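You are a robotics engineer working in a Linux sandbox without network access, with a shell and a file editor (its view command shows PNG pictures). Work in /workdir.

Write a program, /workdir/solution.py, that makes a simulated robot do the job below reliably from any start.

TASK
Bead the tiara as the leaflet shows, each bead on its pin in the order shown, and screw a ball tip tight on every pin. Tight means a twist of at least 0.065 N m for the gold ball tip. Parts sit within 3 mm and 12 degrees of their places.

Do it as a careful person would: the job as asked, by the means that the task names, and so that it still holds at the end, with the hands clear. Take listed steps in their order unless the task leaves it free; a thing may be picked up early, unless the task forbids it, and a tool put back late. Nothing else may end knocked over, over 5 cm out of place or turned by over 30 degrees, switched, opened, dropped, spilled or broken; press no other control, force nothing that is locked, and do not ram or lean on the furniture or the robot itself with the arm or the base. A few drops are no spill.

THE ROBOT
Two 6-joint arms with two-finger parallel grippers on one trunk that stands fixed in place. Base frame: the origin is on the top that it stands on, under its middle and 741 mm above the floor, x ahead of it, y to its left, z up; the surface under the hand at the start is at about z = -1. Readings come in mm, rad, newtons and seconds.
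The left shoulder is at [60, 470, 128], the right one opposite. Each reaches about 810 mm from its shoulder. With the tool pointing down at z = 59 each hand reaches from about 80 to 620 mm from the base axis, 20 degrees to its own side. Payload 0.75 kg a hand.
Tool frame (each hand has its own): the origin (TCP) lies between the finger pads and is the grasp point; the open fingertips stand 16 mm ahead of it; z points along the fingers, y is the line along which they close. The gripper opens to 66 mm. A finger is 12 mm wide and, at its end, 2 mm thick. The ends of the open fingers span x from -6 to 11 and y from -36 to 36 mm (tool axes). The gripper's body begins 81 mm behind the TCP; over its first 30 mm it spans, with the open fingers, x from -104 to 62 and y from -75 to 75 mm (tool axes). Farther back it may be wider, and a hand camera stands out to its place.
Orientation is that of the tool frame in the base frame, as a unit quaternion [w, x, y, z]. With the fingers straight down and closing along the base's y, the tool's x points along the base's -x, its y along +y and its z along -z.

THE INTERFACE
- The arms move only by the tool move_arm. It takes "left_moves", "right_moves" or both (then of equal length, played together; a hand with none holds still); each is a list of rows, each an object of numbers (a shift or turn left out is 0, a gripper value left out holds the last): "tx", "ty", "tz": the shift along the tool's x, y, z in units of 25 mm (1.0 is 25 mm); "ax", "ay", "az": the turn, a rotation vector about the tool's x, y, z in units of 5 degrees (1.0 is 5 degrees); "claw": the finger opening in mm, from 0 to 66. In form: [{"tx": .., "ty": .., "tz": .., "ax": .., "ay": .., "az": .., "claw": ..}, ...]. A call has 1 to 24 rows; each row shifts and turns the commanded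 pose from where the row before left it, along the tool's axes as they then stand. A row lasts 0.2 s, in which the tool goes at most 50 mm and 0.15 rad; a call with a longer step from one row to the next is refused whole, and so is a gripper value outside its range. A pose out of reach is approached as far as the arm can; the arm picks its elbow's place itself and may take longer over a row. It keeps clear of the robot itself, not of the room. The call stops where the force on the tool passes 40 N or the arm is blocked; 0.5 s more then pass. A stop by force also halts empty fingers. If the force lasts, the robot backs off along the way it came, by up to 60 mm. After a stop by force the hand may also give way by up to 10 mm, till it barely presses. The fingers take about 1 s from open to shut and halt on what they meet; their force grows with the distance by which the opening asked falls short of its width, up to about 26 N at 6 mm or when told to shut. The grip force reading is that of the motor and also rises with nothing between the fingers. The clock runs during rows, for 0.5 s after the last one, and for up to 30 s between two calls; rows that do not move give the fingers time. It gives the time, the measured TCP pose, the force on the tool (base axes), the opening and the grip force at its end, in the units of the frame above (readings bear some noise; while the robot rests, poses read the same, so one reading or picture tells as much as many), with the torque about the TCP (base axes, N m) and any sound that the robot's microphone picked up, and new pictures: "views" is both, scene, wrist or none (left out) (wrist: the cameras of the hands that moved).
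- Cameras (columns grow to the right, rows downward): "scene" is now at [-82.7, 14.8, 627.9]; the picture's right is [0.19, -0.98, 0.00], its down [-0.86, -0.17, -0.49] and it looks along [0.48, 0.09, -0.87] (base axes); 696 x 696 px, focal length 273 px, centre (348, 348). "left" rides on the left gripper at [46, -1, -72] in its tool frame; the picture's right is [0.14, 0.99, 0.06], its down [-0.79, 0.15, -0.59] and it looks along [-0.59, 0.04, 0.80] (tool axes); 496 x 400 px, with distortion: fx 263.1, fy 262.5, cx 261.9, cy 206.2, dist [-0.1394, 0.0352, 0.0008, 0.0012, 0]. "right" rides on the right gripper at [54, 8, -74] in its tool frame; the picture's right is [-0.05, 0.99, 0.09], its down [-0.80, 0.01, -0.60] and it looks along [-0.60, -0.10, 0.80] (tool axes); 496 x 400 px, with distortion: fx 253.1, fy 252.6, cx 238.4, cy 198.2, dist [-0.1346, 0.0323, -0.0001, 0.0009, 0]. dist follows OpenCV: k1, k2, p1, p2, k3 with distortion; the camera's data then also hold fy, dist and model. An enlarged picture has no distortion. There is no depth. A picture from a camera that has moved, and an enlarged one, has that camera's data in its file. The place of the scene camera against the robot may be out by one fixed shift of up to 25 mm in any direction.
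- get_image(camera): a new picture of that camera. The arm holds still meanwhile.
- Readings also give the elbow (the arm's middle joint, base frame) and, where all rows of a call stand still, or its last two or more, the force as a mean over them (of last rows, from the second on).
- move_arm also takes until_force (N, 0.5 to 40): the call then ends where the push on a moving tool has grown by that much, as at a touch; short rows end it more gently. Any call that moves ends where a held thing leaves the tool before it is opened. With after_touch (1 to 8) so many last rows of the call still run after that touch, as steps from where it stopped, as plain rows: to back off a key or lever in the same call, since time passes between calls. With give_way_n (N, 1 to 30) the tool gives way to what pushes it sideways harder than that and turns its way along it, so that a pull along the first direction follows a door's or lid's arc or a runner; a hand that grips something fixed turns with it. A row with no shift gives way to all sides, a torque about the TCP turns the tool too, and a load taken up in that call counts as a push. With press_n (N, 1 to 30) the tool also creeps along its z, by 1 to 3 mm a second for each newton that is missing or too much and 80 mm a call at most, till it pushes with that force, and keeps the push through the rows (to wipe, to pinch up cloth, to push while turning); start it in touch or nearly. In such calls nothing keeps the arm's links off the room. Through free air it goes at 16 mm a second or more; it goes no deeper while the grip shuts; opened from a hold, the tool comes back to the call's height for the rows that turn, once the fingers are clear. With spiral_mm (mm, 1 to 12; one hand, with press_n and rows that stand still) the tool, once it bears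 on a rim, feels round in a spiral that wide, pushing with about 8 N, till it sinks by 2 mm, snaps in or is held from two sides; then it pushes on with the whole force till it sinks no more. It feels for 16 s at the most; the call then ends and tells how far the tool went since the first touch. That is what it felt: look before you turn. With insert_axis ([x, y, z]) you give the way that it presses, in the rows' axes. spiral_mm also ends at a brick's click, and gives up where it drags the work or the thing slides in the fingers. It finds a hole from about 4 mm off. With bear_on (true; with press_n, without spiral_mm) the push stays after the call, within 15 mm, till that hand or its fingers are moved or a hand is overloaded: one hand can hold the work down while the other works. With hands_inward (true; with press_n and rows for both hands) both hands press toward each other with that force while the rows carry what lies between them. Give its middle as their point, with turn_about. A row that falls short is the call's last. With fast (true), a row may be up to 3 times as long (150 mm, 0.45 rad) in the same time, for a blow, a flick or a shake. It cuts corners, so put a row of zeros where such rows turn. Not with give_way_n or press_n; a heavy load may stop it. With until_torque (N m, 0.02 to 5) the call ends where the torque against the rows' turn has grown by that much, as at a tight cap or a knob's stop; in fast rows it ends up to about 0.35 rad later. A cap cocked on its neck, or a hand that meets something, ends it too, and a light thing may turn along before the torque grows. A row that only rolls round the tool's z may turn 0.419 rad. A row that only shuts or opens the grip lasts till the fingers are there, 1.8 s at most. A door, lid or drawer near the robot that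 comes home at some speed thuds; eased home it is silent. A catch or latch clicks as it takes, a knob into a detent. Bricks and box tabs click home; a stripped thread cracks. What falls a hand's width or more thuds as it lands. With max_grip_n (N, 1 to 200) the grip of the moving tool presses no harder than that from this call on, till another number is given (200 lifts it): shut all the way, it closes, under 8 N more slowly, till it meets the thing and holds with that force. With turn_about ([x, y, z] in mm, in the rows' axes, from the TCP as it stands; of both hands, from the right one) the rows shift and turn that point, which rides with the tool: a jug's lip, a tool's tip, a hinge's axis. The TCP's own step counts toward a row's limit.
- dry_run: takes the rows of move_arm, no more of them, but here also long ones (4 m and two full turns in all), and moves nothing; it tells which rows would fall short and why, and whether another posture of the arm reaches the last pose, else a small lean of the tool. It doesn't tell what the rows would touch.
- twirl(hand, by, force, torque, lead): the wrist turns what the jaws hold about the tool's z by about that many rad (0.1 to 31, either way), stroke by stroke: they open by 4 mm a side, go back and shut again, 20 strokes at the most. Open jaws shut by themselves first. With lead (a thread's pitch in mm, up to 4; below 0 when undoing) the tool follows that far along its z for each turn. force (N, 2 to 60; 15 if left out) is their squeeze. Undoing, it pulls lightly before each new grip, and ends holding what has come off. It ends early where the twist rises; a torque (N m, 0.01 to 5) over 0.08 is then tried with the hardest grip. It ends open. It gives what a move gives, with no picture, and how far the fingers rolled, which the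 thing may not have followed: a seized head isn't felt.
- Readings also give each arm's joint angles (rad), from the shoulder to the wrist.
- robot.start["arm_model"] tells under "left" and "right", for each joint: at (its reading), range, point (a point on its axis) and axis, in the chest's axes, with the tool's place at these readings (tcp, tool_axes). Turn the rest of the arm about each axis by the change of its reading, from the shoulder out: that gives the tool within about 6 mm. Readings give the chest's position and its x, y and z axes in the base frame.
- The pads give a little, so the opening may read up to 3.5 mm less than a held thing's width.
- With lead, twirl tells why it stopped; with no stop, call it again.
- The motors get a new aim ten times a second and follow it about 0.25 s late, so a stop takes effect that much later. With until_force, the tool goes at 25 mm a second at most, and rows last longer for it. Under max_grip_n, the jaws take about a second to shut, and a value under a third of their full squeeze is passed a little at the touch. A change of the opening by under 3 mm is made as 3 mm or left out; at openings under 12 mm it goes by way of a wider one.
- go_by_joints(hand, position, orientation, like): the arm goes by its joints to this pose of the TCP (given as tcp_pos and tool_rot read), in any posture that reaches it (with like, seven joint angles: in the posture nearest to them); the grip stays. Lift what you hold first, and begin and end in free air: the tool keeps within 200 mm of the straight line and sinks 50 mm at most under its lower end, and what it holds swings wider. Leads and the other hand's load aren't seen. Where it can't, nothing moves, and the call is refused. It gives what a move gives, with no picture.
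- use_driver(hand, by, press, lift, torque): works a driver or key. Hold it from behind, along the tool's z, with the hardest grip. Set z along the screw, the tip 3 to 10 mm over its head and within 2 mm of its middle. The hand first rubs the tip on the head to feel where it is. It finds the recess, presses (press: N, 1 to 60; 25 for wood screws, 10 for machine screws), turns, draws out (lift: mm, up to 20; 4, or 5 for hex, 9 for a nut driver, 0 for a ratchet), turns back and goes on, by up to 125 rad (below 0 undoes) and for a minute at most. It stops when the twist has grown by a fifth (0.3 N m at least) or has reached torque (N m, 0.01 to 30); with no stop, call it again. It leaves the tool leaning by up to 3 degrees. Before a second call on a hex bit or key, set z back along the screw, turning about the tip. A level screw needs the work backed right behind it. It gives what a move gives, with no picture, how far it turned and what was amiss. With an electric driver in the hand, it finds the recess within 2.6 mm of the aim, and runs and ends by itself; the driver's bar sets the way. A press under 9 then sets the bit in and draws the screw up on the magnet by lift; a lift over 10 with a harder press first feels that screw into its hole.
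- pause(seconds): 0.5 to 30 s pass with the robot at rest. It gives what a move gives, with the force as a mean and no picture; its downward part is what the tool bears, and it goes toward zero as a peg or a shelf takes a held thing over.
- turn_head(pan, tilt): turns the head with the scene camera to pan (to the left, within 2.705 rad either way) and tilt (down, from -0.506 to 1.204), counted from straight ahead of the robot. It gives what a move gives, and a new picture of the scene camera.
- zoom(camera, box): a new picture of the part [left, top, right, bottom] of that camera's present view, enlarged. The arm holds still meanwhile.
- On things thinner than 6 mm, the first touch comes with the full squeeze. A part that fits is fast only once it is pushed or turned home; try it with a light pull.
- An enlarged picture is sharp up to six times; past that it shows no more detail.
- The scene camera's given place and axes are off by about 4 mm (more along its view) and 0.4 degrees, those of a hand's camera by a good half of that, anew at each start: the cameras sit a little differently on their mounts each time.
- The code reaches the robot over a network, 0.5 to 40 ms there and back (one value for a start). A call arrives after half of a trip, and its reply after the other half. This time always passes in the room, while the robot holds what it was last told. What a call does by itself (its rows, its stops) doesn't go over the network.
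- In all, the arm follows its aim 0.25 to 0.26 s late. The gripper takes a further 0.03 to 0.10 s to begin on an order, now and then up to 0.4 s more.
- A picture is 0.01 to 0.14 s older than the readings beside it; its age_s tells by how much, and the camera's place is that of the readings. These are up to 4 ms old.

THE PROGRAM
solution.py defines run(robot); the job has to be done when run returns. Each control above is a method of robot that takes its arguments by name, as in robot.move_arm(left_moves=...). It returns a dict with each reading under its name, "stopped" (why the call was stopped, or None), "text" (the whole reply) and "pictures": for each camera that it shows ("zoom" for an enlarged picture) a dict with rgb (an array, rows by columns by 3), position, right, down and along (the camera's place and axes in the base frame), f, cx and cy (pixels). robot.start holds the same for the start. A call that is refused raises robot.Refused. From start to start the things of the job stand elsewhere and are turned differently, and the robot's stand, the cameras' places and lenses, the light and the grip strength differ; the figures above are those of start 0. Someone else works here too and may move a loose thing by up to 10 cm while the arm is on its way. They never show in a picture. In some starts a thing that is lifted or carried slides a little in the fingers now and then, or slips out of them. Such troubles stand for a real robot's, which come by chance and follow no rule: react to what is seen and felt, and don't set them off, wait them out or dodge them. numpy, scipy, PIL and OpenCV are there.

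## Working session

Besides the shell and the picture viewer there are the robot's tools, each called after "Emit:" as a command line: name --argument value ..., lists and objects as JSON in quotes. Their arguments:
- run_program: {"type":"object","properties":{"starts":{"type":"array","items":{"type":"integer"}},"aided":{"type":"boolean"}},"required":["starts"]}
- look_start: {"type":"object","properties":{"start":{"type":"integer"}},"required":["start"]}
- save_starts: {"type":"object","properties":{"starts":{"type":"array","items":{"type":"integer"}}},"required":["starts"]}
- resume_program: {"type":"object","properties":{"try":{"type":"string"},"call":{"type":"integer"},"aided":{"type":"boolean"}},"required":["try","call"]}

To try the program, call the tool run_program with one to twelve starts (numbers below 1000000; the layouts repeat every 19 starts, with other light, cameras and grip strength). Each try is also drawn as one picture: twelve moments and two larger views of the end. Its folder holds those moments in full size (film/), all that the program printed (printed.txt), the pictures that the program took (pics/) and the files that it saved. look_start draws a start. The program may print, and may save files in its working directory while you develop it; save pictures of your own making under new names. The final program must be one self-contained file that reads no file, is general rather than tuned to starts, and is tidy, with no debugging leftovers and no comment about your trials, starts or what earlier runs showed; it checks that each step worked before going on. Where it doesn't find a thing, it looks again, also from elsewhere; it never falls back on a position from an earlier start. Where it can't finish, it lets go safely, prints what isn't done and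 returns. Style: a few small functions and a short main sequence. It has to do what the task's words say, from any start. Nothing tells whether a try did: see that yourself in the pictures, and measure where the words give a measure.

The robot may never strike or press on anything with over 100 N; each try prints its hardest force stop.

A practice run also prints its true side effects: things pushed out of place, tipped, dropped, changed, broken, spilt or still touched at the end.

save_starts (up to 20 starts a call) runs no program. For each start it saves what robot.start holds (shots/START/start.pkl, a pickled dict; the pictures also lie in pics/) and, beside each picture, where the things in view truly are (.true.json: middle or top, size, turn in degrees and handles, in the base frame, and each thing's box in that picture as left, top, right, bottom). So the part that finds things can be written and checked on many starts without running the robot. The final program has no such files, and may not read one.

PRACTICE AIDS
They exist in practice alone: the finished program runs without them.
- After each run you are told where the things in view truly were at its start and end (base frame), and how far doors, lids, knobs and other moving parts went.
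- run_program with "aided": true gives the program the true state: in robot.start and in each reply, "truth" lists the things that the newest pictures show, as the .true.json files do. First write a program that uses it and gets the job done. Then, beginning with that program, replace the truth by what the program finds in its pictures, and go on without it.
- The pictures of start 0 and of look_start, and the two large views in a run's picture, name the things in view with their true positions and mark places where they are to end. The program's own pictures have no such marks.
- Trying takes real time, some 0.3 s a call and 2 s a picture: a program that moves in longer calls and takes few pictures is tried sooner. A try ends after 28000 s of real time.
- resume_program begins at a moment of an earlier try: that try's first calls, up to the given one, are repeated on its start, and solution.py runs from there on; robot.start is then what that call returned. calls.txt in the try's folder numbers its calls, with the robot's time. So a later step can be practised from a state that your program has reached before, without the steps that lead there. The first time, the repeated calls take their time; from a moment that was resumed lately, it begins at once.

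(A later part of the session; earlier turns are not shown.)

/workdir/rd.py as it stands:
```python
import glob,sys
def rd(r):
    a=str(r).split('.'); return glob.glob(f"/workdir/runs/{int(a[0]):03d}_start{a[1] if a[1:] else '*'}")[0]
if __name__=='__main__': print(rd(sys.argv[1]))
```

```bash
cd /workdir && cat src/f_cell.py src/g_pick.py
```

```text
# ---------------------------------------------------------------- finding things and getting the arms true

class Cell:
    """The robot at its bench."""

    def __init__(self, robot):
        self.robot, self.bench, self.arms = robot, Bench(), [Arm(robot, side) for side in ("left", "right")]
        self.tiara, self.lens, self.head, self.grey, self.kinds = self.bench.tiara, None, None, np.zeros(2), {}

    def travel(self, arm, goal, opening=None):
        """Take an arm through free air to the given joint angles."""
        for _ in range(2):
            path = self.bench.route(arm, goal)
            if path is None:
                raise Setback(f"there is no free way for the {arm.side} arm")
            arm.follow(path, opening=opening)
            if abs(arm.q - goal).max() < 0.06:
                return
        raise Setback(f"the {arm.side} arm falls short of its goal")

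    def park(self, arms):
        for arm in arms:
            if abs(arm.q - arm.park).max() > 0.06:
                self.travel(arm, arm.park)

    def can_go(self, arm, pose):
        goal = arm.chain.inverse(pose)
        return goal is not None and self.bench.route(arm, goal) is not None

    def go(self, arm, pose, opening=None):
        """Take a tool to a pose in free air, with the other arm out of the way."""
        goal = arm.chain.inverse(pose)
        if goal is None:
            raise Setback(f"a pose is out of the {arm.side} arm's reach")
        self.park(other for other in self.arms if other is not arm)
        self.travel(arm, goal, opening)

    def gets_to(self, arm, pose, opening=None):
        """Go to a pose that can be done without; tells whether that worked."""
        try:
            self.go(arm, pose, opening)
        except Setback:
            return False
        return True

    def overlook(self, point, radius):
        return enlarge(self.robot, "scene", self.lens, self.head, np.array(point, float), radius)

    def find_kit(self):
        """Find tiara and leaflet from the head; gives the view that shows them."""
        for pan in (0.0, 0.4, -0.4):
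            self.lens = self.robot.turn_head(pan=pan, tilt=1.1)["pictures"]["scene"]
            self.head = camera_of(self.lens)
            view, tiara = self.overlook([400, 300 * pan, 60], 380), self.tiara
            starts = [view.align(tiara, Pose([290, 300 * pan, z]), 180) for z in (-40, 5, 50)]
            pose, share = best(view.fit(tiara, view.align(tiara, start.moved(0, UP * yaw), 12), [4, 4, 3, 2, 2], [20, 20, 20, 0.005, 0.005, 0.05])
                               for start in starts for yaw in (-0.2, -0.1, 0, 0.1, 0.2))
            if share > 0.55:
                self.grey = tiara.grey(view, pose)
                self.bench.home = self.bench.kit = tiara.pose = Pose(view.at_height(view.project(pose.p), 5), pose.R)
                self.find_leaflet(view)
                return view
        raise Setback("the tiara is not seen")

    def find_leaflet(self, view):
        """Find the leaflet so as to keep clear of it; if it is not seen, all the space behind the board is avoided."""
        leaflet, near = self.bench.leaflet, self.tiara.pose * Pose([150, -10, -9])
        starts = [view.align(leaflet, near.moved(UP * z, UP * yaw), 90) for z in (-15, 15) for yaw in (-0.12, -0.04, 0.04, 0.12)]
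        pose, share = best(view.fit(leaflet, start, [12, 8, 6, 4, 3, 2], [30, 30, 15, 0.005, 0.01, 0.1]) for start in starts)
        leaflet.pose = Pose(view.at_height(view.project(pose.p), near.p[2]), pose.R) if share > 0.55 else near * Pose([-40, 0, 0])

    def true_eye(self, arm):
        """Find where a hand's camera sits from the sight of its open fingers, unless they have been seen well already."""
        if arm.eye_share < 0.8:
            view, fingers = enlarge(self.robot, arm.side, arm.lens, arm.eye, np.array([3.0, 0, 0]), 45), Fingers(arm.opening)
            starts = [view.align(fingers, Pose(arm.eye.axis * depth), 8, arm.eye.R.T[:2]) for depth in range(-12, 13, 3)]
            pose, share = best(view.fit(fingers, start, [8, 8, 6, 4, 3, 2], [5, 5, 5, 0.001, 0.001, 0.001]) for start in starts)
            if share > arm.eye_share:
                arm.eye, arm.eye_share = pose.inverse() * arm.eye, share

    def sight_tiara(self, arm, doubt):
        """The tiara's pose per unit of size in the axes of a hand's camera, or None; doubt is in mm."""
        tiara = self.tiara
        view = arm.look(tiara.pose([-15, 0, 20]), 100 + doubt)
        starts = [view.align(tiara, tiara.pose.moved(UP * z * doubt), 10 + 1.5 * doubt) for z in (-0.5, 0, 0.5)]
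        pose, share = best(view.fit(tiara, view.align(tiara, start.moved(0, UP * yaw * (doubt + 20)), 6), [6, 6, 4, 4, 3, 2, 2], [15] * 3 + [0.06] * 3)
                           for start in starts for yaw in (-0.002, 0, 0.002))
        if share > 0.55:
            arm.grey, seen = tiara.grey(view, pose), view.camera.inverse() * pose
            return Pose(seen.p / tiara.size, seen.R)

    def solve(self, sightings, near):
        """Find the tiara's pose and size and each joint's offset, so that all sightings agree."""
        def unpack(x):
            return Pose(x[:3], turn(UP * x[3])), x[4], dict(zip(self.arms, x[5:].reshape(2, 6)))

        def misses(x):
            pose, size, offsets = unpack(x)
            told = [arm.nominal.pose(q + offsets[arm]) * arm.eye * Pose(seen.p * size, seen.R) for arm, q, seen in sightings]
            return np.r_[(x - prior) / doubt, np.ravel([np.r_[(t([-30, 0, 20]) - pose([-30, 0, 20])) / 0.6, rotvec(t.R @ pose.R.T) / 0.006] for t in told])]

        prior = np.r_[near.p, rotvec(near.R)[2], 1, np.zeros(12)]
        doubt = np.r_[25, 25, 10, 0.015, 0.05, np.radians([0.8, 0.8, 0.8, 3, 2, 5] * 2)]
        rough = least_squares(misses, prior, x_scale=doubt, loss="soft_l1", f_scale=2, max_nfev=30)
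        self.tiara.pose, self.tiara.size, offsets = unpack(least_squares(misses, rough.x, x_scale=doubt, loss="cauchy", f_scale=3, max_nfev=15).x)
        self.bench.home = self.bench.kit = self.tiara.pose
        for arm in self.arms:
            arm.chain = Chain(self.robot.start, arm.side, offsets[arm])

    def viewpoints(self, arm):
        """Poses from which a hand sees the tiara, each as unlike the earlier ones as can be."""
        poses = []
        for gap, lean, tilt, yaw in product((190, 140), (0, -0.35, 0.35), (0, -15, 15, -30, 30), range(0, 360, 30)):
            R = pointing_down(yaw, tilt) @ turn([lean, 0, 0])
            poses.append(Pose(self.tiara.pose([-15, 0, 20]) - R @ [-25, 0, gap], R))
        poses = [(pose, arm.chain.inverse(pose.moved(pose.axis * -10), SPARE)) for pose in poses if self.bench.room(arm, pose) > 25]
        poses = [(pose, q * [3, 3, 3, 1, 1, 0.5]) for pose, q in poses if q is not None and abs(q[5]) < 2.6]
        apart = np.full(len(poses), np.inf)
        for _ in range(min(len(poses), 14)):
            pose, q = poses[apart.argmax()]
            apart = np.minimum(apart, [length(other - q) for _, other in poses])
            yield pose

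    def calibrate(self):
        """Look at the tiara from many sides with both hands, to learn where the hands truly are."""
        sightings, near = [], self.tiara.pose
        for arm in self.arms:
            count = 0
            self.true_eye(arm)
            for pose in self.viewpoints(arm):
                if count < 8 and self.gets_to(arm, pose):
                    self.true_eye(arm)
                    seen = self.sight_tiara(arm, 40 / (1 + 2 * count))
                    if seen:
                        sightings, count = sightings + [(arm, arm.q, seen)], count + 1
                        self.solve(sightings, near)
            if count < 4:
                raise Setback(f"the {arm.side} hand does not see the tiara well enough")

    def get_ready(self):
        """Find the kit, true up hands and head on the tiara, and find the loose parts."""
        for arm in self.arms:
            arm.follow([arm.park], opening=66)
        view = self.find_kit()
        self.calibrate()
        self.true_head(view)
        self.kinds = {name: Kind(name, self.tiara.size) for name in KINDS}
        self.survey()

    def true_head(self, view):
        """Shift the head's camera till it sees the tiara where the hands do."""
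        tiara = self.tiara
        starts = [view.align(tiara, tiara.pose.moved(view.camera.axis * depth), 40) for depth in (-25, 0, 25)]
        pose, _ = best(view.fit(tiara, start, [4, 4, 3, 2, 2], [20, 20, 20, 0.003, 0.003, 0.01]) for start in starts)
        view.camera = self.head = self.head.moved(tiara.pose.p - pose.p)
        self.find_leaflet(view)

    def parts_in(self, view, point, grey, kinds, expected=False):
        """Strength, pixel and likely place of each loose part that a view shows."""
        view.hide([self.bench.leaflet.pose(self.bench.leaflet.solid), *self.tiara.worn()])
        for kind in kinds:
            for strength, pixel in kind.spots(view, point, grey, expected):
                above = view.at_height(pixel, self.tiara.pose.p[2] + kind.radius)
                place = view.at_height(pixel, self.bench.floor(above)[2] + kind.radius)
                if self.bench.is_open(place):
                    yield strength, pixel, Part(kind, place)

    def check_tiara(self):
        """See from the head whether the tiara has been moved, and follow it if so."""
        tiara, view = self.tiara, self.overlook(self.tiara.pose.p, 200)
        starts = [tiara.pose] + [view.align(tiara, tiara.pose.moved(0, UP * yaw), 120) for yaw in (-0.3, -0.15, 0, 0.15, 0.3)]
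        pose, share = best(view.fit(tiara, view.align(tiara, start, 8), [4, 4, 3, 2, 2], [20, 20, 0.1, 0.002, 0.002, 0.1]) for start in starts)
        if share < 0.42:
            raise Setback("the tiara is not seen standing on its board")
        if share > 0.55 and length(pose.p - tiara.pose.p) > 5:
            self.bench.kit = tiara.pose = pose

    def survey(self):
        """Find the loose parts from the head."""
        self.park(self.arms)
        self.check_tiara()
        found = []
        for point in product((110, 360), (-280, 10, 300), [0]):
            found += self.parts_in(self.overlook(point, 165), np.array(point), self.grey, self.kinds.values())
        self.bench.loose = []
        for _, _, part in sorted(found, key=lambda seen: -seen[0]):
            if all(length(part.pose.p - other.pose.p) > 11 for other in self.bench.loose):
                self.bench.loose.append(part)


# ---------------------------------------------------------------- picking up and setting down

SCREW_GRIP = np.array([1.0, 0, 9.3])
LEANS = {0: 8, 8: 10, 16: 13, None: 30}  # the cost of setting a part down at each lean (degrees), or just as it lay


class Held(Part):
    """A part as it sits in the fingers of a tool that takes it at a pose: they centre it, and square it if they can."""

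    def __init__(self, part, tool):
        inside = tool.inverse() * part.pose
        axis = inside.axis * (-1 if part.kind.is_bead and inside.axis[2] > 0 else 1)
        super().__init__(part.kind, inside.p * [1, 0, 1])
        self.crosswise, self.tilt_as_taken = abs(axis[1]) > 0.35, tilt_of(tool.R[2])
        self.pose.R = inside.R if self.crosswise else pointing_down(0, tilt_of(axis)).T


def pinch(part, slant):
    """Where the middle of a part is to sit in the axes of a tool that is so many degrees off the vertical."""
    below = (part.kind.depth(part.pose.axis) - 2 - 4 * np.sin(np.radians(slant))) / np.cos(np.radians(min(slant, 70)))
    return np.array([3.3 if part.kind.is_bead or slant > 3 else SCREW_GRIP[0], 0, np.clip(15 - below, 9, 12)])


def span(kind):
    """The opening with which the fingers come and go."""
    return 2 * kind.radius + 9


def tilt_of(axis):
    """The tilt in degrees that a tool needs to have an axis, given in its own axes, upright."""
    return np.degrees(np.arctan2(axis[0], -axis[2]))


def watch(cell, arm, part):
    """Take a close view of a loose part and learn from it; tells whether it is there."""
    view, at = arm.look(part.pose.p, 30), part.pose.p
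    pixels = [pixel for _, pixel, other in cell.parts_in(view, at, arm.grey, [part.kind], expected=True) if length(other.pose.p - at) < 25]
    if part.kind.colour_shows(view, view.project(at), view.px_per_mm(at), arm.grey, expected=True):
        pixels.append(view.project(at))
    return part.learn(view, pixels)


def lookouts(cell, point, gap, subject):
    """The handier arm that can look at a point from a gap beyond its fingers, with cost and pose of each way to do it."""
    for arm in sorted(cell.arms, key=lambda arm: length(arm.chain.shoulder - point) - 60 * (abs(arm.q - arm.park).max() > 0.06)):
        ways = [(cost + abs(tilt + 15) / 15, pose) for tilt in (-30, -15, 0, 38)
                for cost, pose in cell.bench.stances(arm, Pose(point), tilt, np.array([3.3, 0, gap]), 45, subject, rise=0)]
        if ways:
            return arm, sorted(ways, key=first)
    return None, []


def circle(cell, point, subject, count, gap=68):
    """Take a hand to so many lookouts on different sides of a point, one after the other."""
    (arm, ways), rays = lookouts(cell, point, gap, subject), []
    ways = [(cost, pose, unit(point - pose(arm.eye.p))) for cost, pose in ways]
    while ways and len(rays) < count:
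        ways.sort(key=lambda way: way[0] + sum(15 * max(0.8 - angle(way[2], other), 0) for other in rays))
        _, pose, ray = ways.pop(0)
        if cell.gets_to(arm, pose, 45):
            rays.append(ray)
            yield arm


def inspect(cell, part):
    """Look at a part from several sides, till it is clear how it lies; tells whether it is there."""
    part.sightings, part.shares, misses = [], [], 0
    for arm in circle(cell, part.pose.p, part, 5):
        misses += not watch(cell, arm, part)
        if sum(share > 0.52 for share in part.shares) > 1 and part.lead > 0.2 or misses > 1 + len(part.shares):
            break
    return len(part.shares) > 1 and max(part.shares) > 0.52


def suspects(cell, kind, near):
    """Parts of a kind: those known, those that the head sees anew, their look-alikes, then those that the hands' cameras find."""
    for again in (False, True):
        if again:
            cell.survey()
        yield from sorted((part for part in cell.bench.loose if part.kind is kind), key=lambda part: length(part.pose.p - near))
    for part in [part for part in cell.bench.loose if part.kind.tint == kind.tint]:
        part.kind = kind
        yield part
    for point in sorted(product(range(50, 540, 120), range(-420, 421, 120), [0]), key=lambda point: length(point - cell.tiara.pose.p)):
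        point = cell.bench.floor(np.array(point, float))
        for arm in circle(cell, point, None, 1, gap=150):
            for strength, _, part in list(cell.parts_in(arm.look(point, 105), point, arm.grey, [kind], expected=True)):
                if strength > 0.3 and all(length(part.pose.p - other.pose.p) > 12 for other in cell.bench.loose):
                    cell.bench.loose.append(part)
                    yield part


def locate(cell, kind, near):
    """A loose part of a kind, with its pose known from close by."""
    for part in suspects(cell, kind, near):
        if not inspect(cell, part):
            cell.bench.loose.remove(part)
            continue
        part.kind = max((alike for alike in cell.kinds.values() if alike.tint == kind.tint),
                        key=lambda alike: part.poll(alike)[1].max() + 0.1 * (alike is kind))
        if part.kind is kind:
            return part
    raise Setback(f"no {kind.name} is found")


def holds(cell, part, tilts, slack=9, leeway=0):
    """Cost, arm, pose and opening of ways to take a part so that its axis has one of the tilts against the tool."""
    kind, opening = part.kind, 2 * part.kind.radius + slack
    sites = [part.pose] + [Pose(part.pose.p, standing(-part.pose.axis))] * kind.is_bead
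    for arm, site, tilt in product(cell.arms, sites, tilts):
        point = pinch(part, abs(abs(tilt) - np.degrees(angle(site.axis, UP))))
        for cost, pose in cell.bench.stances(arm, site, tilt, point, opening, part, leeway=leeway)[:1]:
            yield cost + abs(tilt) / 15, arm, pose, opening


def crosswise_holds(cell, part, slack, leeway):
    """The same for taking a lying part by its ends, or askew."""
    opening = 2 * part.kind.reach + slack + 1
    for arm, tilt in product(cell.arms, (0, 12, -12, 24, -24, 36, -36)):
        for cost, pose in cell.bench.stances(arm, Pose(part.pose.p), tilt, pinch(part, abs(tilt)), opening, part, leeway=leeway):
            along = abs(pose.R[:, 1] @ part.pose.axis)
            if along > 0.4:
                yield cost + abs(tilt) / 15 + 20 * (1 - along), arm, pose, opening


def descend(cell, arm, pose):
    """Lower a tool to a pose at the floor; one that it does not get to is not tried again."""
    arm.glide(pose.moved(UP * 8))
    arm.glide(pose, touching=True)
    if length(arm.tool.p - pose.p) > 7:
        cell.bench.shunned.append(pose)
        raise Setback(f"the {arm.side} hand does not get down")


def take(cell, arm, part, pose, opening):
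    """Pick a part up with the tool at about the given pose; tells whether it lay as planned and was taken."""
    planned, kind = part.pose, part.kind
    cell.go(arm, pose.moved(UP * HOVER), opening)
    if not watch(cell, arm, part) or length(part.pose.p - planned.p) > 10:
        raise Setback(f"the {kind.name} is not where it was seen")
    agreement = part.pose.axis @ planned.axis
    if (abs(agreement) if kind.is_bead else agreement) < np.cos(0.17) or length(part.pose.p - planned.p) > 4:
        return False
    descend(cell, arm, pose.moved(part.pose.p - planned.p))
    arm.grip(0)
    arm.held = Held(part, arm.tool)
    cell.bench.loose.remove(part)
    arm.rise(HOVER)
    check_hold(arm)
    return True


def check_hold(arm):
    kind = arm.held.kind
    if arm.opening < 2 * kind.radius - 5:
        arm.held = None
        raise Setback(f"the {kind.name} is not in the fingers")


def follow_held(arm, view):
    """Bring the pose of the held part in the fingers up to date, and mark it as hiding."""
    check_hold(arm)
    kind, tool = arm.held.kind, arm.tool
    now, doubts = tool * arm.held.pose, ([1, 0.7, 1.5], 0.06 if kind.is_bead else 0.01)
    pose, share = best(kind.fit(view, start, *doubts) for start in (now, view.align(kind, now, 5, np.array([UP, tool.R[:, 1] * 0.2]))))
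    fits = [(pose, share + 0.2)] + [kind.fit(view, pose.moved(0, tool.R[:, 1] * slip), *doubts) for slip in (-0.45, -0.22, 0.22, 0.45)]
    pose, share = best((pose, share + 0.3 * kind.marks_show(view, pose)) for pose, share in fits)
    if share > 0.5:
        arm.held.pose = tool.inverse() * pose
    view.hide([(tool * arm.held.pose)(kind.solid * 1.05)])


def headroom(held, R):
    """How high the middle of a held part is when it, or a fingertip before it, comes to the floor."""
    return UP * max(held.kind.depth(R @ held.pose.axis), 1 - ((Fingers.END - held.pose.p) @ R[2]).min())


def placing(cell, arm, held, lean, spots, handy=True):
    """A pose of the tool that has a held part at a lean on one of the spots, handy for the next grip; or None."""
    if held.crosswise and lean is not None:
        return None
    tilt = held.tilt_as_taken if lean is None else tilt_of(held.pose.axis) - np.sign(held.pose.axis[0]) * lean
    middle = headroom(held, pointing_down(0, tilt))
    for spot in spots:
        for _, pose in cell.bench.stances(arm, Pose(spot + middle), tilt, held.pose.p, 2 * held.kind.reach + 9, held):
            lying = Part(held.kind, spot + middle)
            lying.pose.R = standing(pose.R @ held.pose.axis)
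            if lean is not None or not handy or lying.pose.axis[2] < -0.7 or any(holds(cell, lying, (0, 54, -54, 66, -66))):
                return pose


def set_down(cell, arm):
    """Set the held part down where both hands can reach it, upright if that can be done."""
    part, spots = arm.held, cell.bench.clearings(cell.arms, None)
    poses = (placing(cell, arm, part, lean, spots, handy) for handy in (True, False) for lean in LEANS)
    pose = next(filter(None, poses), None)
    if pose is None:
        raise Setback(f"there is no place to set the {part.kind.name} down")
    cell.go(arm, pose.moved(UP * HOVER))
    follow_held(arm, arm.look(arm.tool(part.pose.p), 25))
    middle = pose(part.pose.p)
    descend(cell, arm, pose.moved(cell.bench.floor(middle) + headroom(part, pose.R) - middle))
    arm.grip(arm.opening + 10)
    arm.held = None
    cell.bench.loose.append(Part(part.kind, arm.tool(part.pose.p)))
    arm.rise(HOVER)
```

```bash
cd /workdir && cat src/h_mount.py src/i_main.py; cat b.sh; cat runs/047_start1907/printed.txt
```

```text
# ---------------------------------------------------------------- threading and screwing

TWIST = 0.085  # N m
RECOIL = 0.4  # rad that a hand may swing back after a stop on twist; a last plain turn makes up for it
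STANDOFF = 19
POOR_SIGHT = (-90, -25, 25, 90), (45, 0, 0, 12)  # tilts of the tool, and the cost of the view that each gives of a pin


def follow_tiara(cell, view):
    """Bring the tiara's pose up to date by a close view; tells whether enough of it is seen."""
    tiara, scale = cell.tiara, view.px_per_mm(cell.tiara.pose.p + UP * 30)
    now = Pose([*tiara.pose.p[:2], cell.bench.board.p[2]], turn(UP * rotvec(tiara.pose.R)[2]))
    pose, share = best(view.fit(tiara, start, scale * np.array([2, 1.5, 1, 0.7, 0.6]), [3, 3, 1.2, 0.002, 0.002, 0.03])
                       for start in (now, view.align(tiara, now, 8)))
    if share > 0.3:
        tiara.pose = pose
    return share > 0.3


def top_in(view, cell, arm, pin, reach):
    """Where the uppermost part on a pin shows, within a reach of its place; None if it is not there."""
    kind, seat = pin.stack[-1], cell.tiara.seat(pin, len(pin.stack) - 1)
    pose, share = best(kind.fit(view, start, [3, 3, 0.1], 0.01) for start in (Pose(seat), view.align(kind, Pose(seat), reach)))
    coloured = kind.colour_shows(view, view.project(pose.p), view.px_per_mm(seat), arm.grey, expected=True)
    if coloured and share > (0.3 if kind.is_bead else 0.38) or kind.glares(view, pose) and share > 0.4:
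        return pose.p


def follow_bead(cell, arm, pin, view):
    """Bring the tiara's pose up to date by the last bead on a pin."""
    bead = top_in(view, cell, arm, pin, 11) if pin.stack else None
    if bead is None:
        raise Setback(f"the {pin.name} pin is not where it was")
    cell.tiara.pull(pin, bead)


def follow_thread(cell, pin, view):
    """Bring the tiara's pose up to date by the thread of a pin; tells whether that is seen."""
    tiara, thread = cell.tiara, Thread(cell.tiara.size)
    start = view.align(thread, Pose(tiara.end(pin)), 2.5)
    pose, share = view.fit(thread, start, view.px_per_mm(start.p) * np.array([0.7, 0.5, 0.4]), [1, 1] + [0.001] * 4)
    seen = share > 0.3 and view.sample(view.hidden, view.project(pose(thread.solid))).mean() <= 60
    if seen:
        tiara.pull(pin, pose.p)
    return seen


def strokes(cell, arm, pin, seat, kind):
    """Each clear screwing stroke round a pin, as its cost, the tool's axes at its start and its angle; best first."""
    ways = cell.bench.stances(arm, Pose(seat), 0, SCREW_GRIP - UP * (THREAD_RUN - pin.sunk), span(kind), pin, STANDOFF + 3)
    ways = sorted(((arm.chain.inverse(pose)[5] * arm.chain.sense, cost, pose) for cost, pose in ways), key=first)
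    return sorted(((0.2 * max(cost for _, cost, _ in ways[i:j + 1]) - min(end[0] - start[0], 4.5) + 0.01 * (j - i), start[2].R, end[0] - start[0])
                   for i, start in enumerate(ways) for j, end in enumerate(ways)
                   if j > i + 1 and end[0] - start[0] < (j - i + 0.5) * np.radians(15)), key=first)


def mounting(cell, arm, pin, held, slip=0):
    """The axes with which a tool can put a held part on a pin, and the angle that it is free to roll from there; or None."""
    kind, tilt = held.kind, tilt_of(held.pose.axis) + slip
    seat = cell.tiara.seat(pin, len(pin.stack), kind)
    if held.crosswise or not kind.is_bead and abs(tilt) > 5:
        return None
    if not kind.is_bead:
        return next(((R, arc) for _, R, arc in strokes(cell, arm, pin, seat, kind)), None)
    rise = cell.tiara.end(pin)[2] + kind.height / 2 + STANDOFF - seat[2]
    return next(((pose.R, 0) for _, pose in cell.bench.stances(arm, Pose(seat), tilt, held.pose.p, span(kind), pin, rise)), None)


def plan(cell, part, pin):
    """Arm, pose and opening for taking a part, and whether it can then go straight to its pin; roomy grips come first."""
    kind, spots, upright = part.kind, cell.bench.clearings(cell.arms, part), part.pose.axis[2] > 0.9
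    for slack, leeway in ((9, 0), (5, 0), (5, 3), (5, 8)):
        grips = list(holds(cell, part, range(-90, 91, 6) if kind.is_bead else range(-138, 139, 6), slack, leeway))
        grips += [] if upright else sorted(crosswise_holds(cell, part, slack, leeway), key=first)[:6]
        ways = [(cost + LEANS[lean], lean, grip) for cost, *grip in grips for lean in LEANS]
        if upright or kind.is_long:
            ways += [(cost + np.interp(tilt_of(Held(part, grip[1]).pose.axis), *POOR_SIGHT), "pin", grip) for cost, *grip in grips]
        for _, end, (arm, pose, opening) in sorted(ways, key=first):
            held = Held(part, pose)
            onward = all(mounting(cell, arm, pin, held, slip) for slip in (0, -3, 3)) if end == "pin" else placing(cell, arm, held, end, spots)
            if onward and cell.can_go(arm, pose.moved(UP * HOVER)):
                return arm, pose, opening, end == "pin"
    raise Setback(f"no hand can take the {kind.name}")


def fetch(cell, kind, pin):
    """Get a part into a hand that can put it on a pin, setting it upright or handing it over on the way if need be."""
    part = locate(cell, kind, cell.tiara.pose(pin.foot * [1, 8, 0]))
    for _ in range(7):
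        arm, pose, opening, direct = plan(cell, part, pin)
        try:
            taken = take(cell, arm, part, pose, opening)
        except Setback:
            cell.bench.shunned.append(pose)
            raise
        if taken and direct:
            return arm
        if taken:
            set_down(cell, arm)
            part = locate(cell, kind, cell.bench.loose[-1].pose.p)
    raise Setback(f"the {kind.name} cannot be brought to the {pin.name} pin")


def engagement(cell, arm, pin):
    """How far a pin's end has gone into the held part."""
    return cell.tiara.end(pin)[2] + arm.held.kind.height / 2 - arm.tool(arm.held.pose.p)[2]


def take_aim(cell, arm, pin):
    """Hover over a pin and see just where its end and the held part are; gives the angle that the hand is free to roll."""
    tiara, held, kind = cell.tiara, arm.held, arm.held.kind
    for _ in range(4):
        (R, arc), axis, end = mounting(cell, arm, pin, held) or (None, None), held.pose.axis, tiara.end(pin)
        if R is None:
            raise Setback(f"the {kind.name} is held badly for the {pin.name} pin")
        cell.go(arm, Pose(end + UP * (kind.height / 2 + STANDOFF) - R @ held.pose.p, R))
        view = arm.look(end + UP * 4, 45 if kind.is_bead else 24)
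        follow_held(arm, view)
        if not (kind.is_bead and follow_tiara(cell, view)):
            follow_bead(cell, arm, pin, view)
        if (kind.is_bead or follow_thread(cell, pin, view)) and angle(axis, held.pose.axis) < 0.12 and length(tiara.end(pin) - end) < 5:
            return arc
    raise Setback(f"the end of the {pin.name} pin is not seen well")


def enter(cell, arm, pin, nudge):
    """Lower the held part onto the end of a pin; gives the tool's pose for the moment they meet."""
    held = arm.held
    R = turn(np.cross(arm.tool.R @ held.pose.axis, UP)) @ arm.tool.R
    meeting = Pose(cell.tiara.end(pin) + UP * held.kind.height / 2 + nudge * unit(np.cross(R[:, 1], UP)) - R @ held.pose.p, R)
    for _ in range(3):
        for height in (10, 5.5, 3.5, 2):
            arm.glide(meeting.moved(UP * height))
        if length((arm.tool.p - meeting.p)[:2]) < 1.7:
            break
    arm.glide(meeting.moved(UP * -5.5), touching=True)
    return meeting


def slide_home(cell, arm, pin, meeting):
    """Lower a bead down its pin as far as it goes freely; tells whether the pin is well inside it."""
    kind = arm.held.kind
    way = cell.tiara.end(pin)[2] + kind.height / 2 - cell.tiara.seat(pin, len(pin.stack), kind)[2] - 1.5
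    for asked, further in ((5.5, 10), (10, 16), (16, way)):
        if asked < way and engagement(cell, arm, pin) > asked - 3.5:
            arm.glide(meeting.moved(UP * -min(further, way)), touching=True)
    return engagement(cell, arm, pin) > 8


def sight_gap(cell, arm, pin):
    """How far apart the middles of the held ball tip and of the bead under it look, in mm."""
    view, seat = arm.look(cell.tiara.end(pin), 24), cell.tiara.seat(pin, len(pin.stack) - 1)
    follow_held(arm, view)
    tip = arm.tool(arm.held.pose.p)
    lift = tip - cell.tiara.seat(pin, len(pin.stack), arm.held.kind)
    pose, _ = best(pin.stack[-1].fit(view, Pose(start), [2] * 3, 0.02) for start in (seat, seat + lift))
    return length(view.project(tip) - view.project(pose.p)) / view.px_per_mm(tip)


def start_thread(cell, arm, pin, arc):
    """Give a ball tip its first turn and a light pull; let it go if it stays on, else turn it back. Tells which it was."""
    stroke, _ = arm.roll(min(arc, 1.3), until_torque=TWIST)
    down, gap = arm.tool, sight_gap(cell, arm, pin)
    arm.glide(down.moved(UP * 6 - 1.2 * down.R[:, 0]))
    stays_on = sight_gap(cell, arm, pin) < gap + 1.9
    arm.glide(down, touching=True)
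    if stays_on:
        arm.grip(span(arm.held.kind))
    arm.roll(-stroke)
    return stays_on


def mount(cell, arm, pin):
    """Put the held part on a pin and let it go."""
    kind = arm.held.kind
    for nudge in (0, 0, -1.2, 1.2):
        arc = take_aim(cell, arm, pin)
        meeting = enter(cell, arm, pin, nudge)
        if slide_home(cell, arm, pin, meeting) if kind.is_bead else start_thread(cell, arm, pin, arc):
            arm.grip(span(kind))
            arm.held = None
            pin.stack.append(kind)
            return
        arm.rise(engagement(cell, arm, pin) + 8)
    raise Setback(f"the {kind.name} does not go onto the {pin.name} pin")


def sight_top(cell, arm, pin):
    return top_in(arm.look(cell.tiara.seat(pin, len(pin.stack) - 1), 22), cell, arm, pin, 7)


def is_on(cell, pin):
    """Whether the uppermost part that is thought to be on a pin is seen there from one of two sides."""
    seat = cell.tiara.seat(pin, len(pin.stack) - 1)
    return any(sight_top(cell, arm, pin) is not None for arm in circle(cell, seat, pin, 2))


def straddle(cell, arm, pin, R):
    """Centre the open fingers on the ball tip of a pin."""
    tiara, place = cell.tiara, len(pin.stack) - 1
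    seen = sight_top(cell, arm, pin)
    if seen is None:
        raise Setback(f"the ball tip is not seen on the {pin.name} pin")
    tiara.pull(pin, seen)
    goal = Pose(tiara.seat(pin, place) - R @ SCREW_GRIP, R)
    for _ in range(3):
        if length((goal.p - arm.tool.p) @ R / [1.0, 1.5, 1.8]) > 1 or angle(R[:, 0], arm.tool.R[:, 0]) > 0.1:
            arm.glide(goal)


def tighten(cell, pin):
    """Screw the ball tip of a pin down, stroke by stroke, till it has withstood the twist twice."""
    kind, seat = pin.stack[-1], cell.tiara.seat(pin, len(pin.stack) - 1)
    ways = [(cost + length(arm.tool.p - seat), arm, R, arc) for arm in cell.arms for cost, R, arc in strokes(cell, arm, pin, seat, kind)[:1]]
    if not ways:
        raise Setback(f"no hand can turn the ball tip of the {pin.name} pin")
    (_, arm, R, arc), stops = min(ways, key=first), 0
    if length(arm.tool.p - seat) > 18:
        cell.go(arm, Pose(seat + UP * HOVER - R @ SCREW_GRIP, R), span(kind))
        straddle(cell, arm, pin, R)
    for _ in range(4 + int(8 * np.pi / arc)):
        straddle(cell, arm, pin, R)
        arm.grip(0)
        if arm.opening < 2 * kind.radius - 5:
            raise Setback(f"no ball tip is felt on the {pin.name} pin")
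        stroke, stopped = arm.roll(arc, until_torque=TWIST)
        gripped, stops = abs(arm.opening - 2 * kind.radius + 1) < 2.5, (stops + 1) * stopped
        if stops > 1 and stroke < 0.8 and gripped:
            arm.roll(RECOIL)
            arm.grip(span(kind))
            return
        arm.grip(span(kind))
        arm.roll(-stroke)
        pin.sunk = min(pin.sunk + PITCH * stroke / (2 * np.pi), THREAD_RUN)
    raise Setback(f"the ball tip of the {pin.name} pin does not get tight")


def withdraw(cell, arm):
    """Lift a hand straight up till it is clear of the floor and of any pin under it."""
    at = arm.tool.p
    tops = [end[2] + 30 for end in map(cell.tiara.end, cell.tiara.pins) if length((end - at)[:2]) < 25]
    height = max([cell.bench.floor(at)[2] + 35, *tops]) - at[2]
    if height > 3:
        arm.rise(height)


# ---------------------------------------------------------------- the job

STEPS = [("centre", "purple bead"), ("left outer", "blue bead"), ("left inner", "red bead"), ("right inner", "red bead"), ("right outer", "blue bead"),
         ("right inner", "white bead"), ("centre", "white bead"), ("left inner", "white bead"), ("centre", "red bead"), ("centre", "blue bead"),
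         ("left inner", "ball tip"), ("right inner", "ball tip"), ("right outer", "ball tip"), ("left outer", "ball tip"), ("centre", "ball tip")]


def let_go(cell):
    """Get both hands empty and clear of the work."""
    for arm in cell.arms:
        if arm.held and arm.opening < 2 * arm.held.kind.radius - 5:
            arm.held = None
        if not arm.held and arm.opening < 20:
            arm.grip(23)
        withdraw(cell, arm)
        if arm.held:
            set_down(cell, arm)
    cell.park(cell.arms)


def finish(cell, pin):
    """Check the bead just put on a pin, or tighten its ball tip; then lift the hand clear."""
    arm = min(cell.arms, key=lambda arm: length(arm.tool.p - cell.tiara.end(pin)))
    if not pin.stack[-1].is_bead:
        tighten(cell, pin)
    elif sight_top(cell, arm, pin) is None:
        raise Setback(f"the {pin.stack[-1].name} is not seen on the {pin.name} pin")
    for arm in cell.arms:
        withdraw(cell, arm)


def do_step(cell, pin, kind):
    """Put a part on a pin for good; after a setback, look afresh and try again."""
    below, offered, cell.bench.shunned = list(pin.stack), False, []
    for attempt in range(8):
        try:
            if attempt:
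                let_go(cell)
                pin.stack = below + [kind] * offered
                cell.survey()
            if not (offered and is_on(cell, pin)):
                pin.stack, pin.sunk = list(below), 0.0
                arm, offered = fetch(cell, kind, pin), True
                mount(cell, arm, pin)
            return finish(cell, pin)
        except (Setback, cell.robot.Refused) as setback:
            print(f"{kind.name} for the {pin.name} pin: {setback}")
    raise Setback("it was tried too often")


def run(robot):
    cell, left = Cell(robot), list(STEPS)
    try:
        cell.get_ready()
        while left:
            name, kind = left[0]
            do_step(cell, next(pin for pin in cell.tiara.pins if pin.name == name), cell.kinds[kind])
            left.pop(0)
    except (Setback, robot.Refused) as setback:
        print(f"Stopped: {setback}")
    try:
        let_go(cell)
    except (Setback, robot.Refused) as setback:
        print(f"The hands are not put away: {setback}")
    print("Not done: " + ", ".join(f"{kind} on the {name} pin" for name, kind in left) if left else "The tiara is finished.")
#!/bin/bash
cd /workdir; cat src/*.py "$@" > solution.py; python3 -c "exec(compile(open('solution.py').read(),'solution.py','exec'))" && wc -l solution.py
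white bead for the left inner pin: no white bead is found
white bead for the left inner pin: no white bead is found
white bead for the left inner pin: no white bead is found
white bead for the left inner pin: no white bead is found
white bead for the left inner pin: no white bead is found
white bead for the left inner pin: no white bead is found
white bead for the left inner pin: no white bead is found
white bead for the left inner pin: no white bead is found
Stopped: it was tried too often
Not done: white bead on the left inner pin, red bead on the centre pin, blue bead on the centre pin, ball tip on the left inner pin, ball tip on the right inner pin, ball tip on the right outer pin, ball tip on the left outer pin, ball tip on the centre pin
```

```bash
cd /workdir && cat dbg.py log.py col.py | head -220; cat runs/047_start1907/pics/074_zoom.json; sed -n 70,82p runs/047_start1907/calls.txt | cut -c1-200; ls runs/047_start1907/pics | wc -l
```

```text
# ---- development only
import pickle, time, os, sys
TRUTH = [None]; CALLS = [0]
np.set_printoptions(precision=2, suppress=True, linewidth=170)
_N = [0]
def _save(view, tag, **k):
    n = f"v{_N[0]:03d}_{tag}"; _N[0] += 1; view.name = n
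    pic = dict(view.pic); cv2.imwrite(n + ".png", pic.pop("rgb")[:, :, ::-1])
    pic.update(k, cam=(view.camera.p, view.camera.R), hidden=np.packbits(view.hidden > 0)); pickle.dump(pic, open(n + ".pkl", "wb"))
_vi = View.__init__
def _vinit(self, picture, camera): _vi(self, picture, camera); self.pic = picture
View.__init__ = _vinit
_look = Arm.look
def _lk(self, point, radius):
    v = _look(self, point, radius)
    _save(v, self.side[0] + '_' + sys._getframe(1).f_code.co_name, q=self.q, side=self.side, opening=self.opening, tool=(self.tool.p, self.tool.R), eye=(self.eye.p, self.eye.R), point=point, grey=self.grey,
          held=self.held and (self.held.kind.name, self.held.pose.p, self.held.pose.R), truth=TRUTH[0], caller=sys._getframe(1).f_code.co_name, tiara=(CELL.tiara.pose.p, CELL.tiara.pose.R, CELL.tiara.size, [[k.name for k in p.stack] for p in CELL.tiara.pins]))
    return v
Arm.look = _lk
_ci = Cell.__init__
def _cinit(self, robot):
    global CELL
    CELL = self; _ci(self, robot)
Cell.__init__ = _cinit
_ov = Cell.overlook
def _over(self, point, radius):
    v = _ov(self, point, radius); _save(v, "s", point=point); return v
Cell.overlook = _over
def state(c):
    return dict(tiara=(c.tiara.pose.p.tolist(), rotvec(c.tiara.pose.R).tolist(), float(c.tiara.size)), leaflet=(c.bench.leaflet.pose.p.tolist(), rotvec(c.bench.leaflet.pose.R).tolist()),
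                arms=[((a.nominal.at - a.chain.at).tolist(), a.eye.p.tolist(), rotvec(a.eye.R).tolist(), a.grey.tolist()) for a in c.arms])
def restore(c, s):
    P = lambda p, r: Pose(p, turn(r))
    c.tiara.pose, c.tiara.size, c.bench.leaflet.pose = P(*s["tiara"][:2]), s["tiara"][2], P(*s["leaflet"])
    c.bench.kit = c.bench.home = c.tiara.pose
    for a, (o, p, r, g) in zip(c.arms, s["arms"]): a.chain, a.eye, a.grey = Chain(c.robot.start, a.side, np.array(o)), P(p, r), np.array(g)
def resumed(robot, startfile, statefile):
    now = robot.start; s = pickle.load(open(startfile, 'rb')); s.update({k: v for k, v in now.items() if k != 'pictures'}); robot.start = s
    c = Cell(robot); restore(c, pickle.load(open(statefile, 'rb'))); c.kinds = {name: Kind(name, c.tiara.size) for name in KINDS}
    return c
def show(arm,tag):
    r=arm.reply; s=arm.side; print(tag,'tool',arm.tool.p,'roll',round(arm.q[5],2),'open',arm.opening,'grip',r[s+'_grip_force'],'F',r[s+'_contact_force'],'T',r[s+'_torque'],'t',r['time'])
def extra(r): return ' | '.join(l for l in r['text'].split('\n') if not l.startswith(('left_','right_','chest','head','time')))


def L(*a):
    with open('log.txt', 'a') as f: _print(f"[{CALLS[0]} v{_N[0]-1} {time.time()-T0:.0f}s]", *a, file=f)
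_print = print
def print(*a, **k):
    _print(f"[{CALLS[0]}]", *a, **k); L('!!', *a); SETBACKS.append(a)
    if SETBACKS.count(a) > 2: raise SystemExit('same setback thrice')
SETBACKS = []
T0 = time.time()
def hook_robot(robot):
    def wrap(name):
        f = getattr(robot, name)
        def g(**k):
            CALLS[0] += 1; r = f(**k)
            if name == 'zoom': TRUTH[0] = r.get('truth')
            if name == 'move_arm':
                e = extra(r)
                if r['stopped'] and 'torque grew' not in r['stopped'] or any(w in e for w in ('reach', 'short', 'sound', 'thud', 'click', 'crack')): L('   reply:', e[:260])
            return r
        return g
    class R:
        start, Refused = robot.start, robot.Refused
    for n in ('zoom', 'move_arm', 'turn_head', 'pause'): setattr(R, n, staticmethod(wrap(n)))
    return R
def true_of(name, p):
    ts = [t for t in TRUTH[0] or [] if t['name'].endswith(name) and length(np.subtract(t['centre'], p)) < 30]
    t = min(ts, key=lambda t: length(np.subtract(t['centre'], p)), default=None)
    return t and f"true{np.subtract(t['centre'], p).round(1)} tilt {t.get('tilt')} yaw {t['yaw']}"
def azel(a): return f"lean {np.degrees(angle(a, UP)):.0f} az {np.degrees(np.arctan2(a[1], a[0])):.0f}"
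def W(name, after, before=None):
    f = globals()[name]
    def g(*a, **k):
        b = before(*a, **k) if before else None
        r = f(*a, **k); after(r, b, *a, **k); return r
    globals()[name] = g
_learn = Part.learn
def _ln(self, view, pixel):
    r = _learn(self, view, pixel)
    if r:
        L('  learn', self.kind.name[:4], f"{FIT[0]:.2f}", self.pose.p.round(1), azel(self.pose.axis), f"lead {self.lead:.2f}", true_of(self.kind.name, self.pose.p))
    else: L('  NO FIT', f"{FIT[0]:.2f}")
    return r
Part.learn = _ln
W('watch', lambda r, b, cell, arm, part: r or L('  NOT SEEN', part.kind.name, part.pose.p, true_of(part.kind.name, part.pose.p)))
W('plan', lambda r, b, cell, part, pin: L(' plan', r[0].side, f"tilt {tilt_of(r[1].R[2]):.0f} phi {tilt_of(Held(part, r[1]).pose.axis):.0f} open {r[2]:.0f}", 'direct' if r[3] else 'stage', 'CROSS' * bool(Held(part, r[1]).crosswise)))
W('take', lambda r, b, cell, arm, *a: L(' take', r, r and (arm.held.pose.p.round(1), arm.opening, arm.reply[arm.side + '_grip_force'])))
W('follow_held', lambda r, b, arm, view: L(f"  held {FIT[0]:.2f}", arm.held.pose.p.round(1), 'moved', (arm.held.pose.p - b).round(1), azel(arm.tool.R @ arm.held.pose.axis), true_of(arm.held.kind.name, arm.tool(arm.held.pose.p))), lambda arm, view: arm.held.pose.p)
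W('follow_tiara', lambda r, b, cell, view: L(f"  tiara {FIT[0]:.2f} moved", (cell.tiara.pose.p - b.p).round(1), f"{np.degrees(rotvec(cell.tiara.pose.R @ b.R.T)[2]):.1f}", true_of('band', cell.tiara.pose(np.array([-15, 0, 46]) * cell.tiara.size))), lambda cell, view: cell.tiara.pose)
W('set_down', lambda r, b, cell, arm: L(' set down', cell.bench.loose[-1].pose.p.round(1), azel(arm.tool.R @ b.pose.axis)), lambda cell, arm: arm.held)
W('enter', lambda r, b, cell, arm, pin, nudge: L('  enter', nudge, 'misses', *[m.round(1) for m in MISS[-3:]], 'F', arm.reply[arm.side + '_contact_force']))
W('slide_home', lambda r, b, cell, arm, pin, m: L('  slide', r, *[m.round(1) for m in MISS[-2:]], 'F', arm.reply[arm.side + '_contact_force']))
W('start_thread', lambda r, b, cell, arm, pin, m: L('  start', r, 'off', (b(arm.held.pose.p) - cell.tiara.seat(pin, len(pin.stack), arm.held.kind)).round(1) @ np.eye(3)), lambda cell, arm, pin, m: arm.tool)
W('sight_top', lambda r, b, cell, arm, pin: L('  top', None if r is None else ((r - cell.tiara.seat(pin, len(pin.stack) - 1)).round(1), 'in tool', arm.tool.inverse()(r).round(1)), f"{FIT[0]:.2f}", true_of(pin.stack[-1].name, cell.tiara.seat(pin, len(pin.stack) - 1))))
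W('follow_bead', lambda r, b, cell, arm, pin, view: L(f"  bead {FIT[0]:.2f} moved", (cell.tiara.end(pin) - b).round(1)), lambda cell, arm, pin, view: cell.tiara.end(pin))
W('follow_thread', lambda r, b, cell, pin, view: L(f"  thread {r} th {LASTFIT[0]:.2f} moved", (cell.tiara.end(pin) - b).round(1), true_of('band', cell.tiara.pose(np.array([-15, 0, 46]) * cell.tiara.size))), lambda cell, pin, view: cell.tiara.end(pin))
W('sight_gap', lambda r, b, cell, arm, pin: L(f'  gap {r:.1f}', arm.tool.p.round(1), 'F', arm.reply[arm.side + '_contact_force'], true_of('band', cell.tiara.pose(np.array([-15, 0, 46]) * cell.tiara.size))))
W('tighten', lambda r, b, cell, pin: (lambda arm: (arm.look(cell.tiara.end(pin), 60), L('  tight', true_of('tip', cell.tiara.end(pin)))))(min(cell.arms, key=lambda arm: length(arm.tool.p - cell.tiara.end(pin)))))
W('descend', lambda r, b, cell, arm, pose: L('  down', MISS[-1].round(1), 'F', arm.reply[arm.side + '_contact_force']))
LASTFIT = [0]; _vf = View.fit
def _vfit(*a):
    r = _vf(*a); LASTFIT[0] = r[1]; return r
View.fit = _vfit
W('do_step', lambda *a: None, lambda cell, pin, kind: (L('STEP', kind.name, pin.name), pickle.dump(dict(state(cell), stacks=[[k.name for k in p.stack] for p in cell.tiara.pins], head=(cell.head.p, cell.head.R), lens=cell.lens, grey=cell.grey, kit=(cell.bench.kit.p, cell.bench.kit.R),
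  loose=[(p.kind.name, p.pose.p) for p in cell.bench.loose], aims=[a.aim for a in cell.arms], step=(pin.name, kind.name)), open(f'step{CALLS[0]}.pkl', 'wb'))))
MISS, FIT = [], [0]
_best = best
def best(fits):
    r = _best(fits); FIT[0] = r[1]; return r
_glide = Arm.glide
def _gl(self, goal, *a, **k):
    _glide(self, goal, *a, **k); MISS.append(self.tool.p - goal.p)
Arm.glide = _gl
_roll = Arm.roll
def _rl(self, by, **k):
    p = self.tool.p; r = _roll(self, by, **k)
    if by > 0: L(f"  stroke {np.degrees(r[0]):.0f}/{np.degrees(by):.0f}", 'STOP' * r[1], 'drift', (self.tool.p - p).round(1), 'w', self.opening, 'F', self.reply[self.side + '_contact_force'], 'T', self.reply[self.side + '_torque'][2])
    return r
Arm.roll = _rl
_survey = Cell.survey
def _sur(self):
    _survey(self); pickle.dump(state(self), open('state.pkl', 'wb')); L('survey', [(p.kind.name[:4], *p.pose.p.round().astype(int).tolist()) for p in self.bench.loose])
Cell.survey = _sur
_cal = Cell.calibrate
def _cl(self):
    _cal(self); L('calibrated', self.tiara.pose.p, round(self.tiara.size, 3), *[np.degrees(a.nominal.at - a.chain.at).round(1) for a in self.arms])
Cell.calibrate = _cl
_run = run
def run(robot):
    pickle.dump(robot.start, open('start.pkl', 'wb')); _run(hook_robot(robot)); L('END')
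from rd import rd
from dev import *
def views(run,pat='[lr]_*'):
    d=rd(run)
    for f in sorted(glob.glob(f'{d}/v???_{pat}.pkl')):
        v=lv(f[:-4]); v.name=f.split('/')[-1][:-4]; v.hidden=np.unpackbits(v.pic['hidden'])[:v.hidden.size].reshape(v.hidden.shape)*255; yield v
def kname(n): return next((k for k in KINDS if n.endswith(k)),None)
def truth_at(v,point,r=14):
    ts=[t for t in v.pic['truth'] or [] if kname(t['name']) and length(np.subtract(t['centre'],point))<r]
    return min(ts,key=lambda t:length(np.subtract(t['centre'],point)),default=None)
if __name__=='__main__':
  for v in views(sys.argv[1]):
    p=v.pic
    if p['caller'] not in('watch','sight_top'): continue
    t=truth_at(v,p['point'],20)
    if not t: continue
    k=Kind(kname(t['name']),p['tiara'][2]); b=t['box'] if 'box' in t else None
    pose=v.align(k,Pose(p['point']),8,v.camera.R.T[:2]); pixel=v.project(pose.p); scale=v.px_per_mm(pose.p)
    rings = np.multiply.outer([0, 0.15, 0.3, 0.45, 0.6, 0.7], lathe([(1, 0)], 16)[:, :2])
    colours = v.sample(v.log, pixel + rings * k.radius * scale); body=colours[3:].reshape(-1,3)
    looks = np.r_[hue(body) - p['grey'], 0.4 * (colours[:5, :, 2].max() - np.median(body[:, 2]))]
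    print(v.name,k.name.split()[0],*looks.round(2),round(angle(looks,k.looks),2),round(length(looks)/length(k.looks),2),k.colour_shows(v,pixel,scale,p["grey"],False))
{"position": [-85.1, 0.2, 624.7], "right": [0.0018, -1.0, 0.0], "down": [-0.8917, -0.0016, -0.4526], "along": [0.4526, 0.0008, -0.8917], "f": 1322.0, "cx": 395.7, "cy": 107.1, "age_s": 0.047}70 158.5 s move_arm
71 158.5 s zoom
72 159.9 s move_arm
73 161.1 s move_arm
74 162.2 s move_arm
75 163.3 s move_arm
76 164.4 s move_arm
77 165.6 s move_arm
78 166.7 s move_arm
79 169.0 s move_arm
80 169.9 s move_arm
81 169.9 s zoom
82 172.8 s move_arm
2294
```

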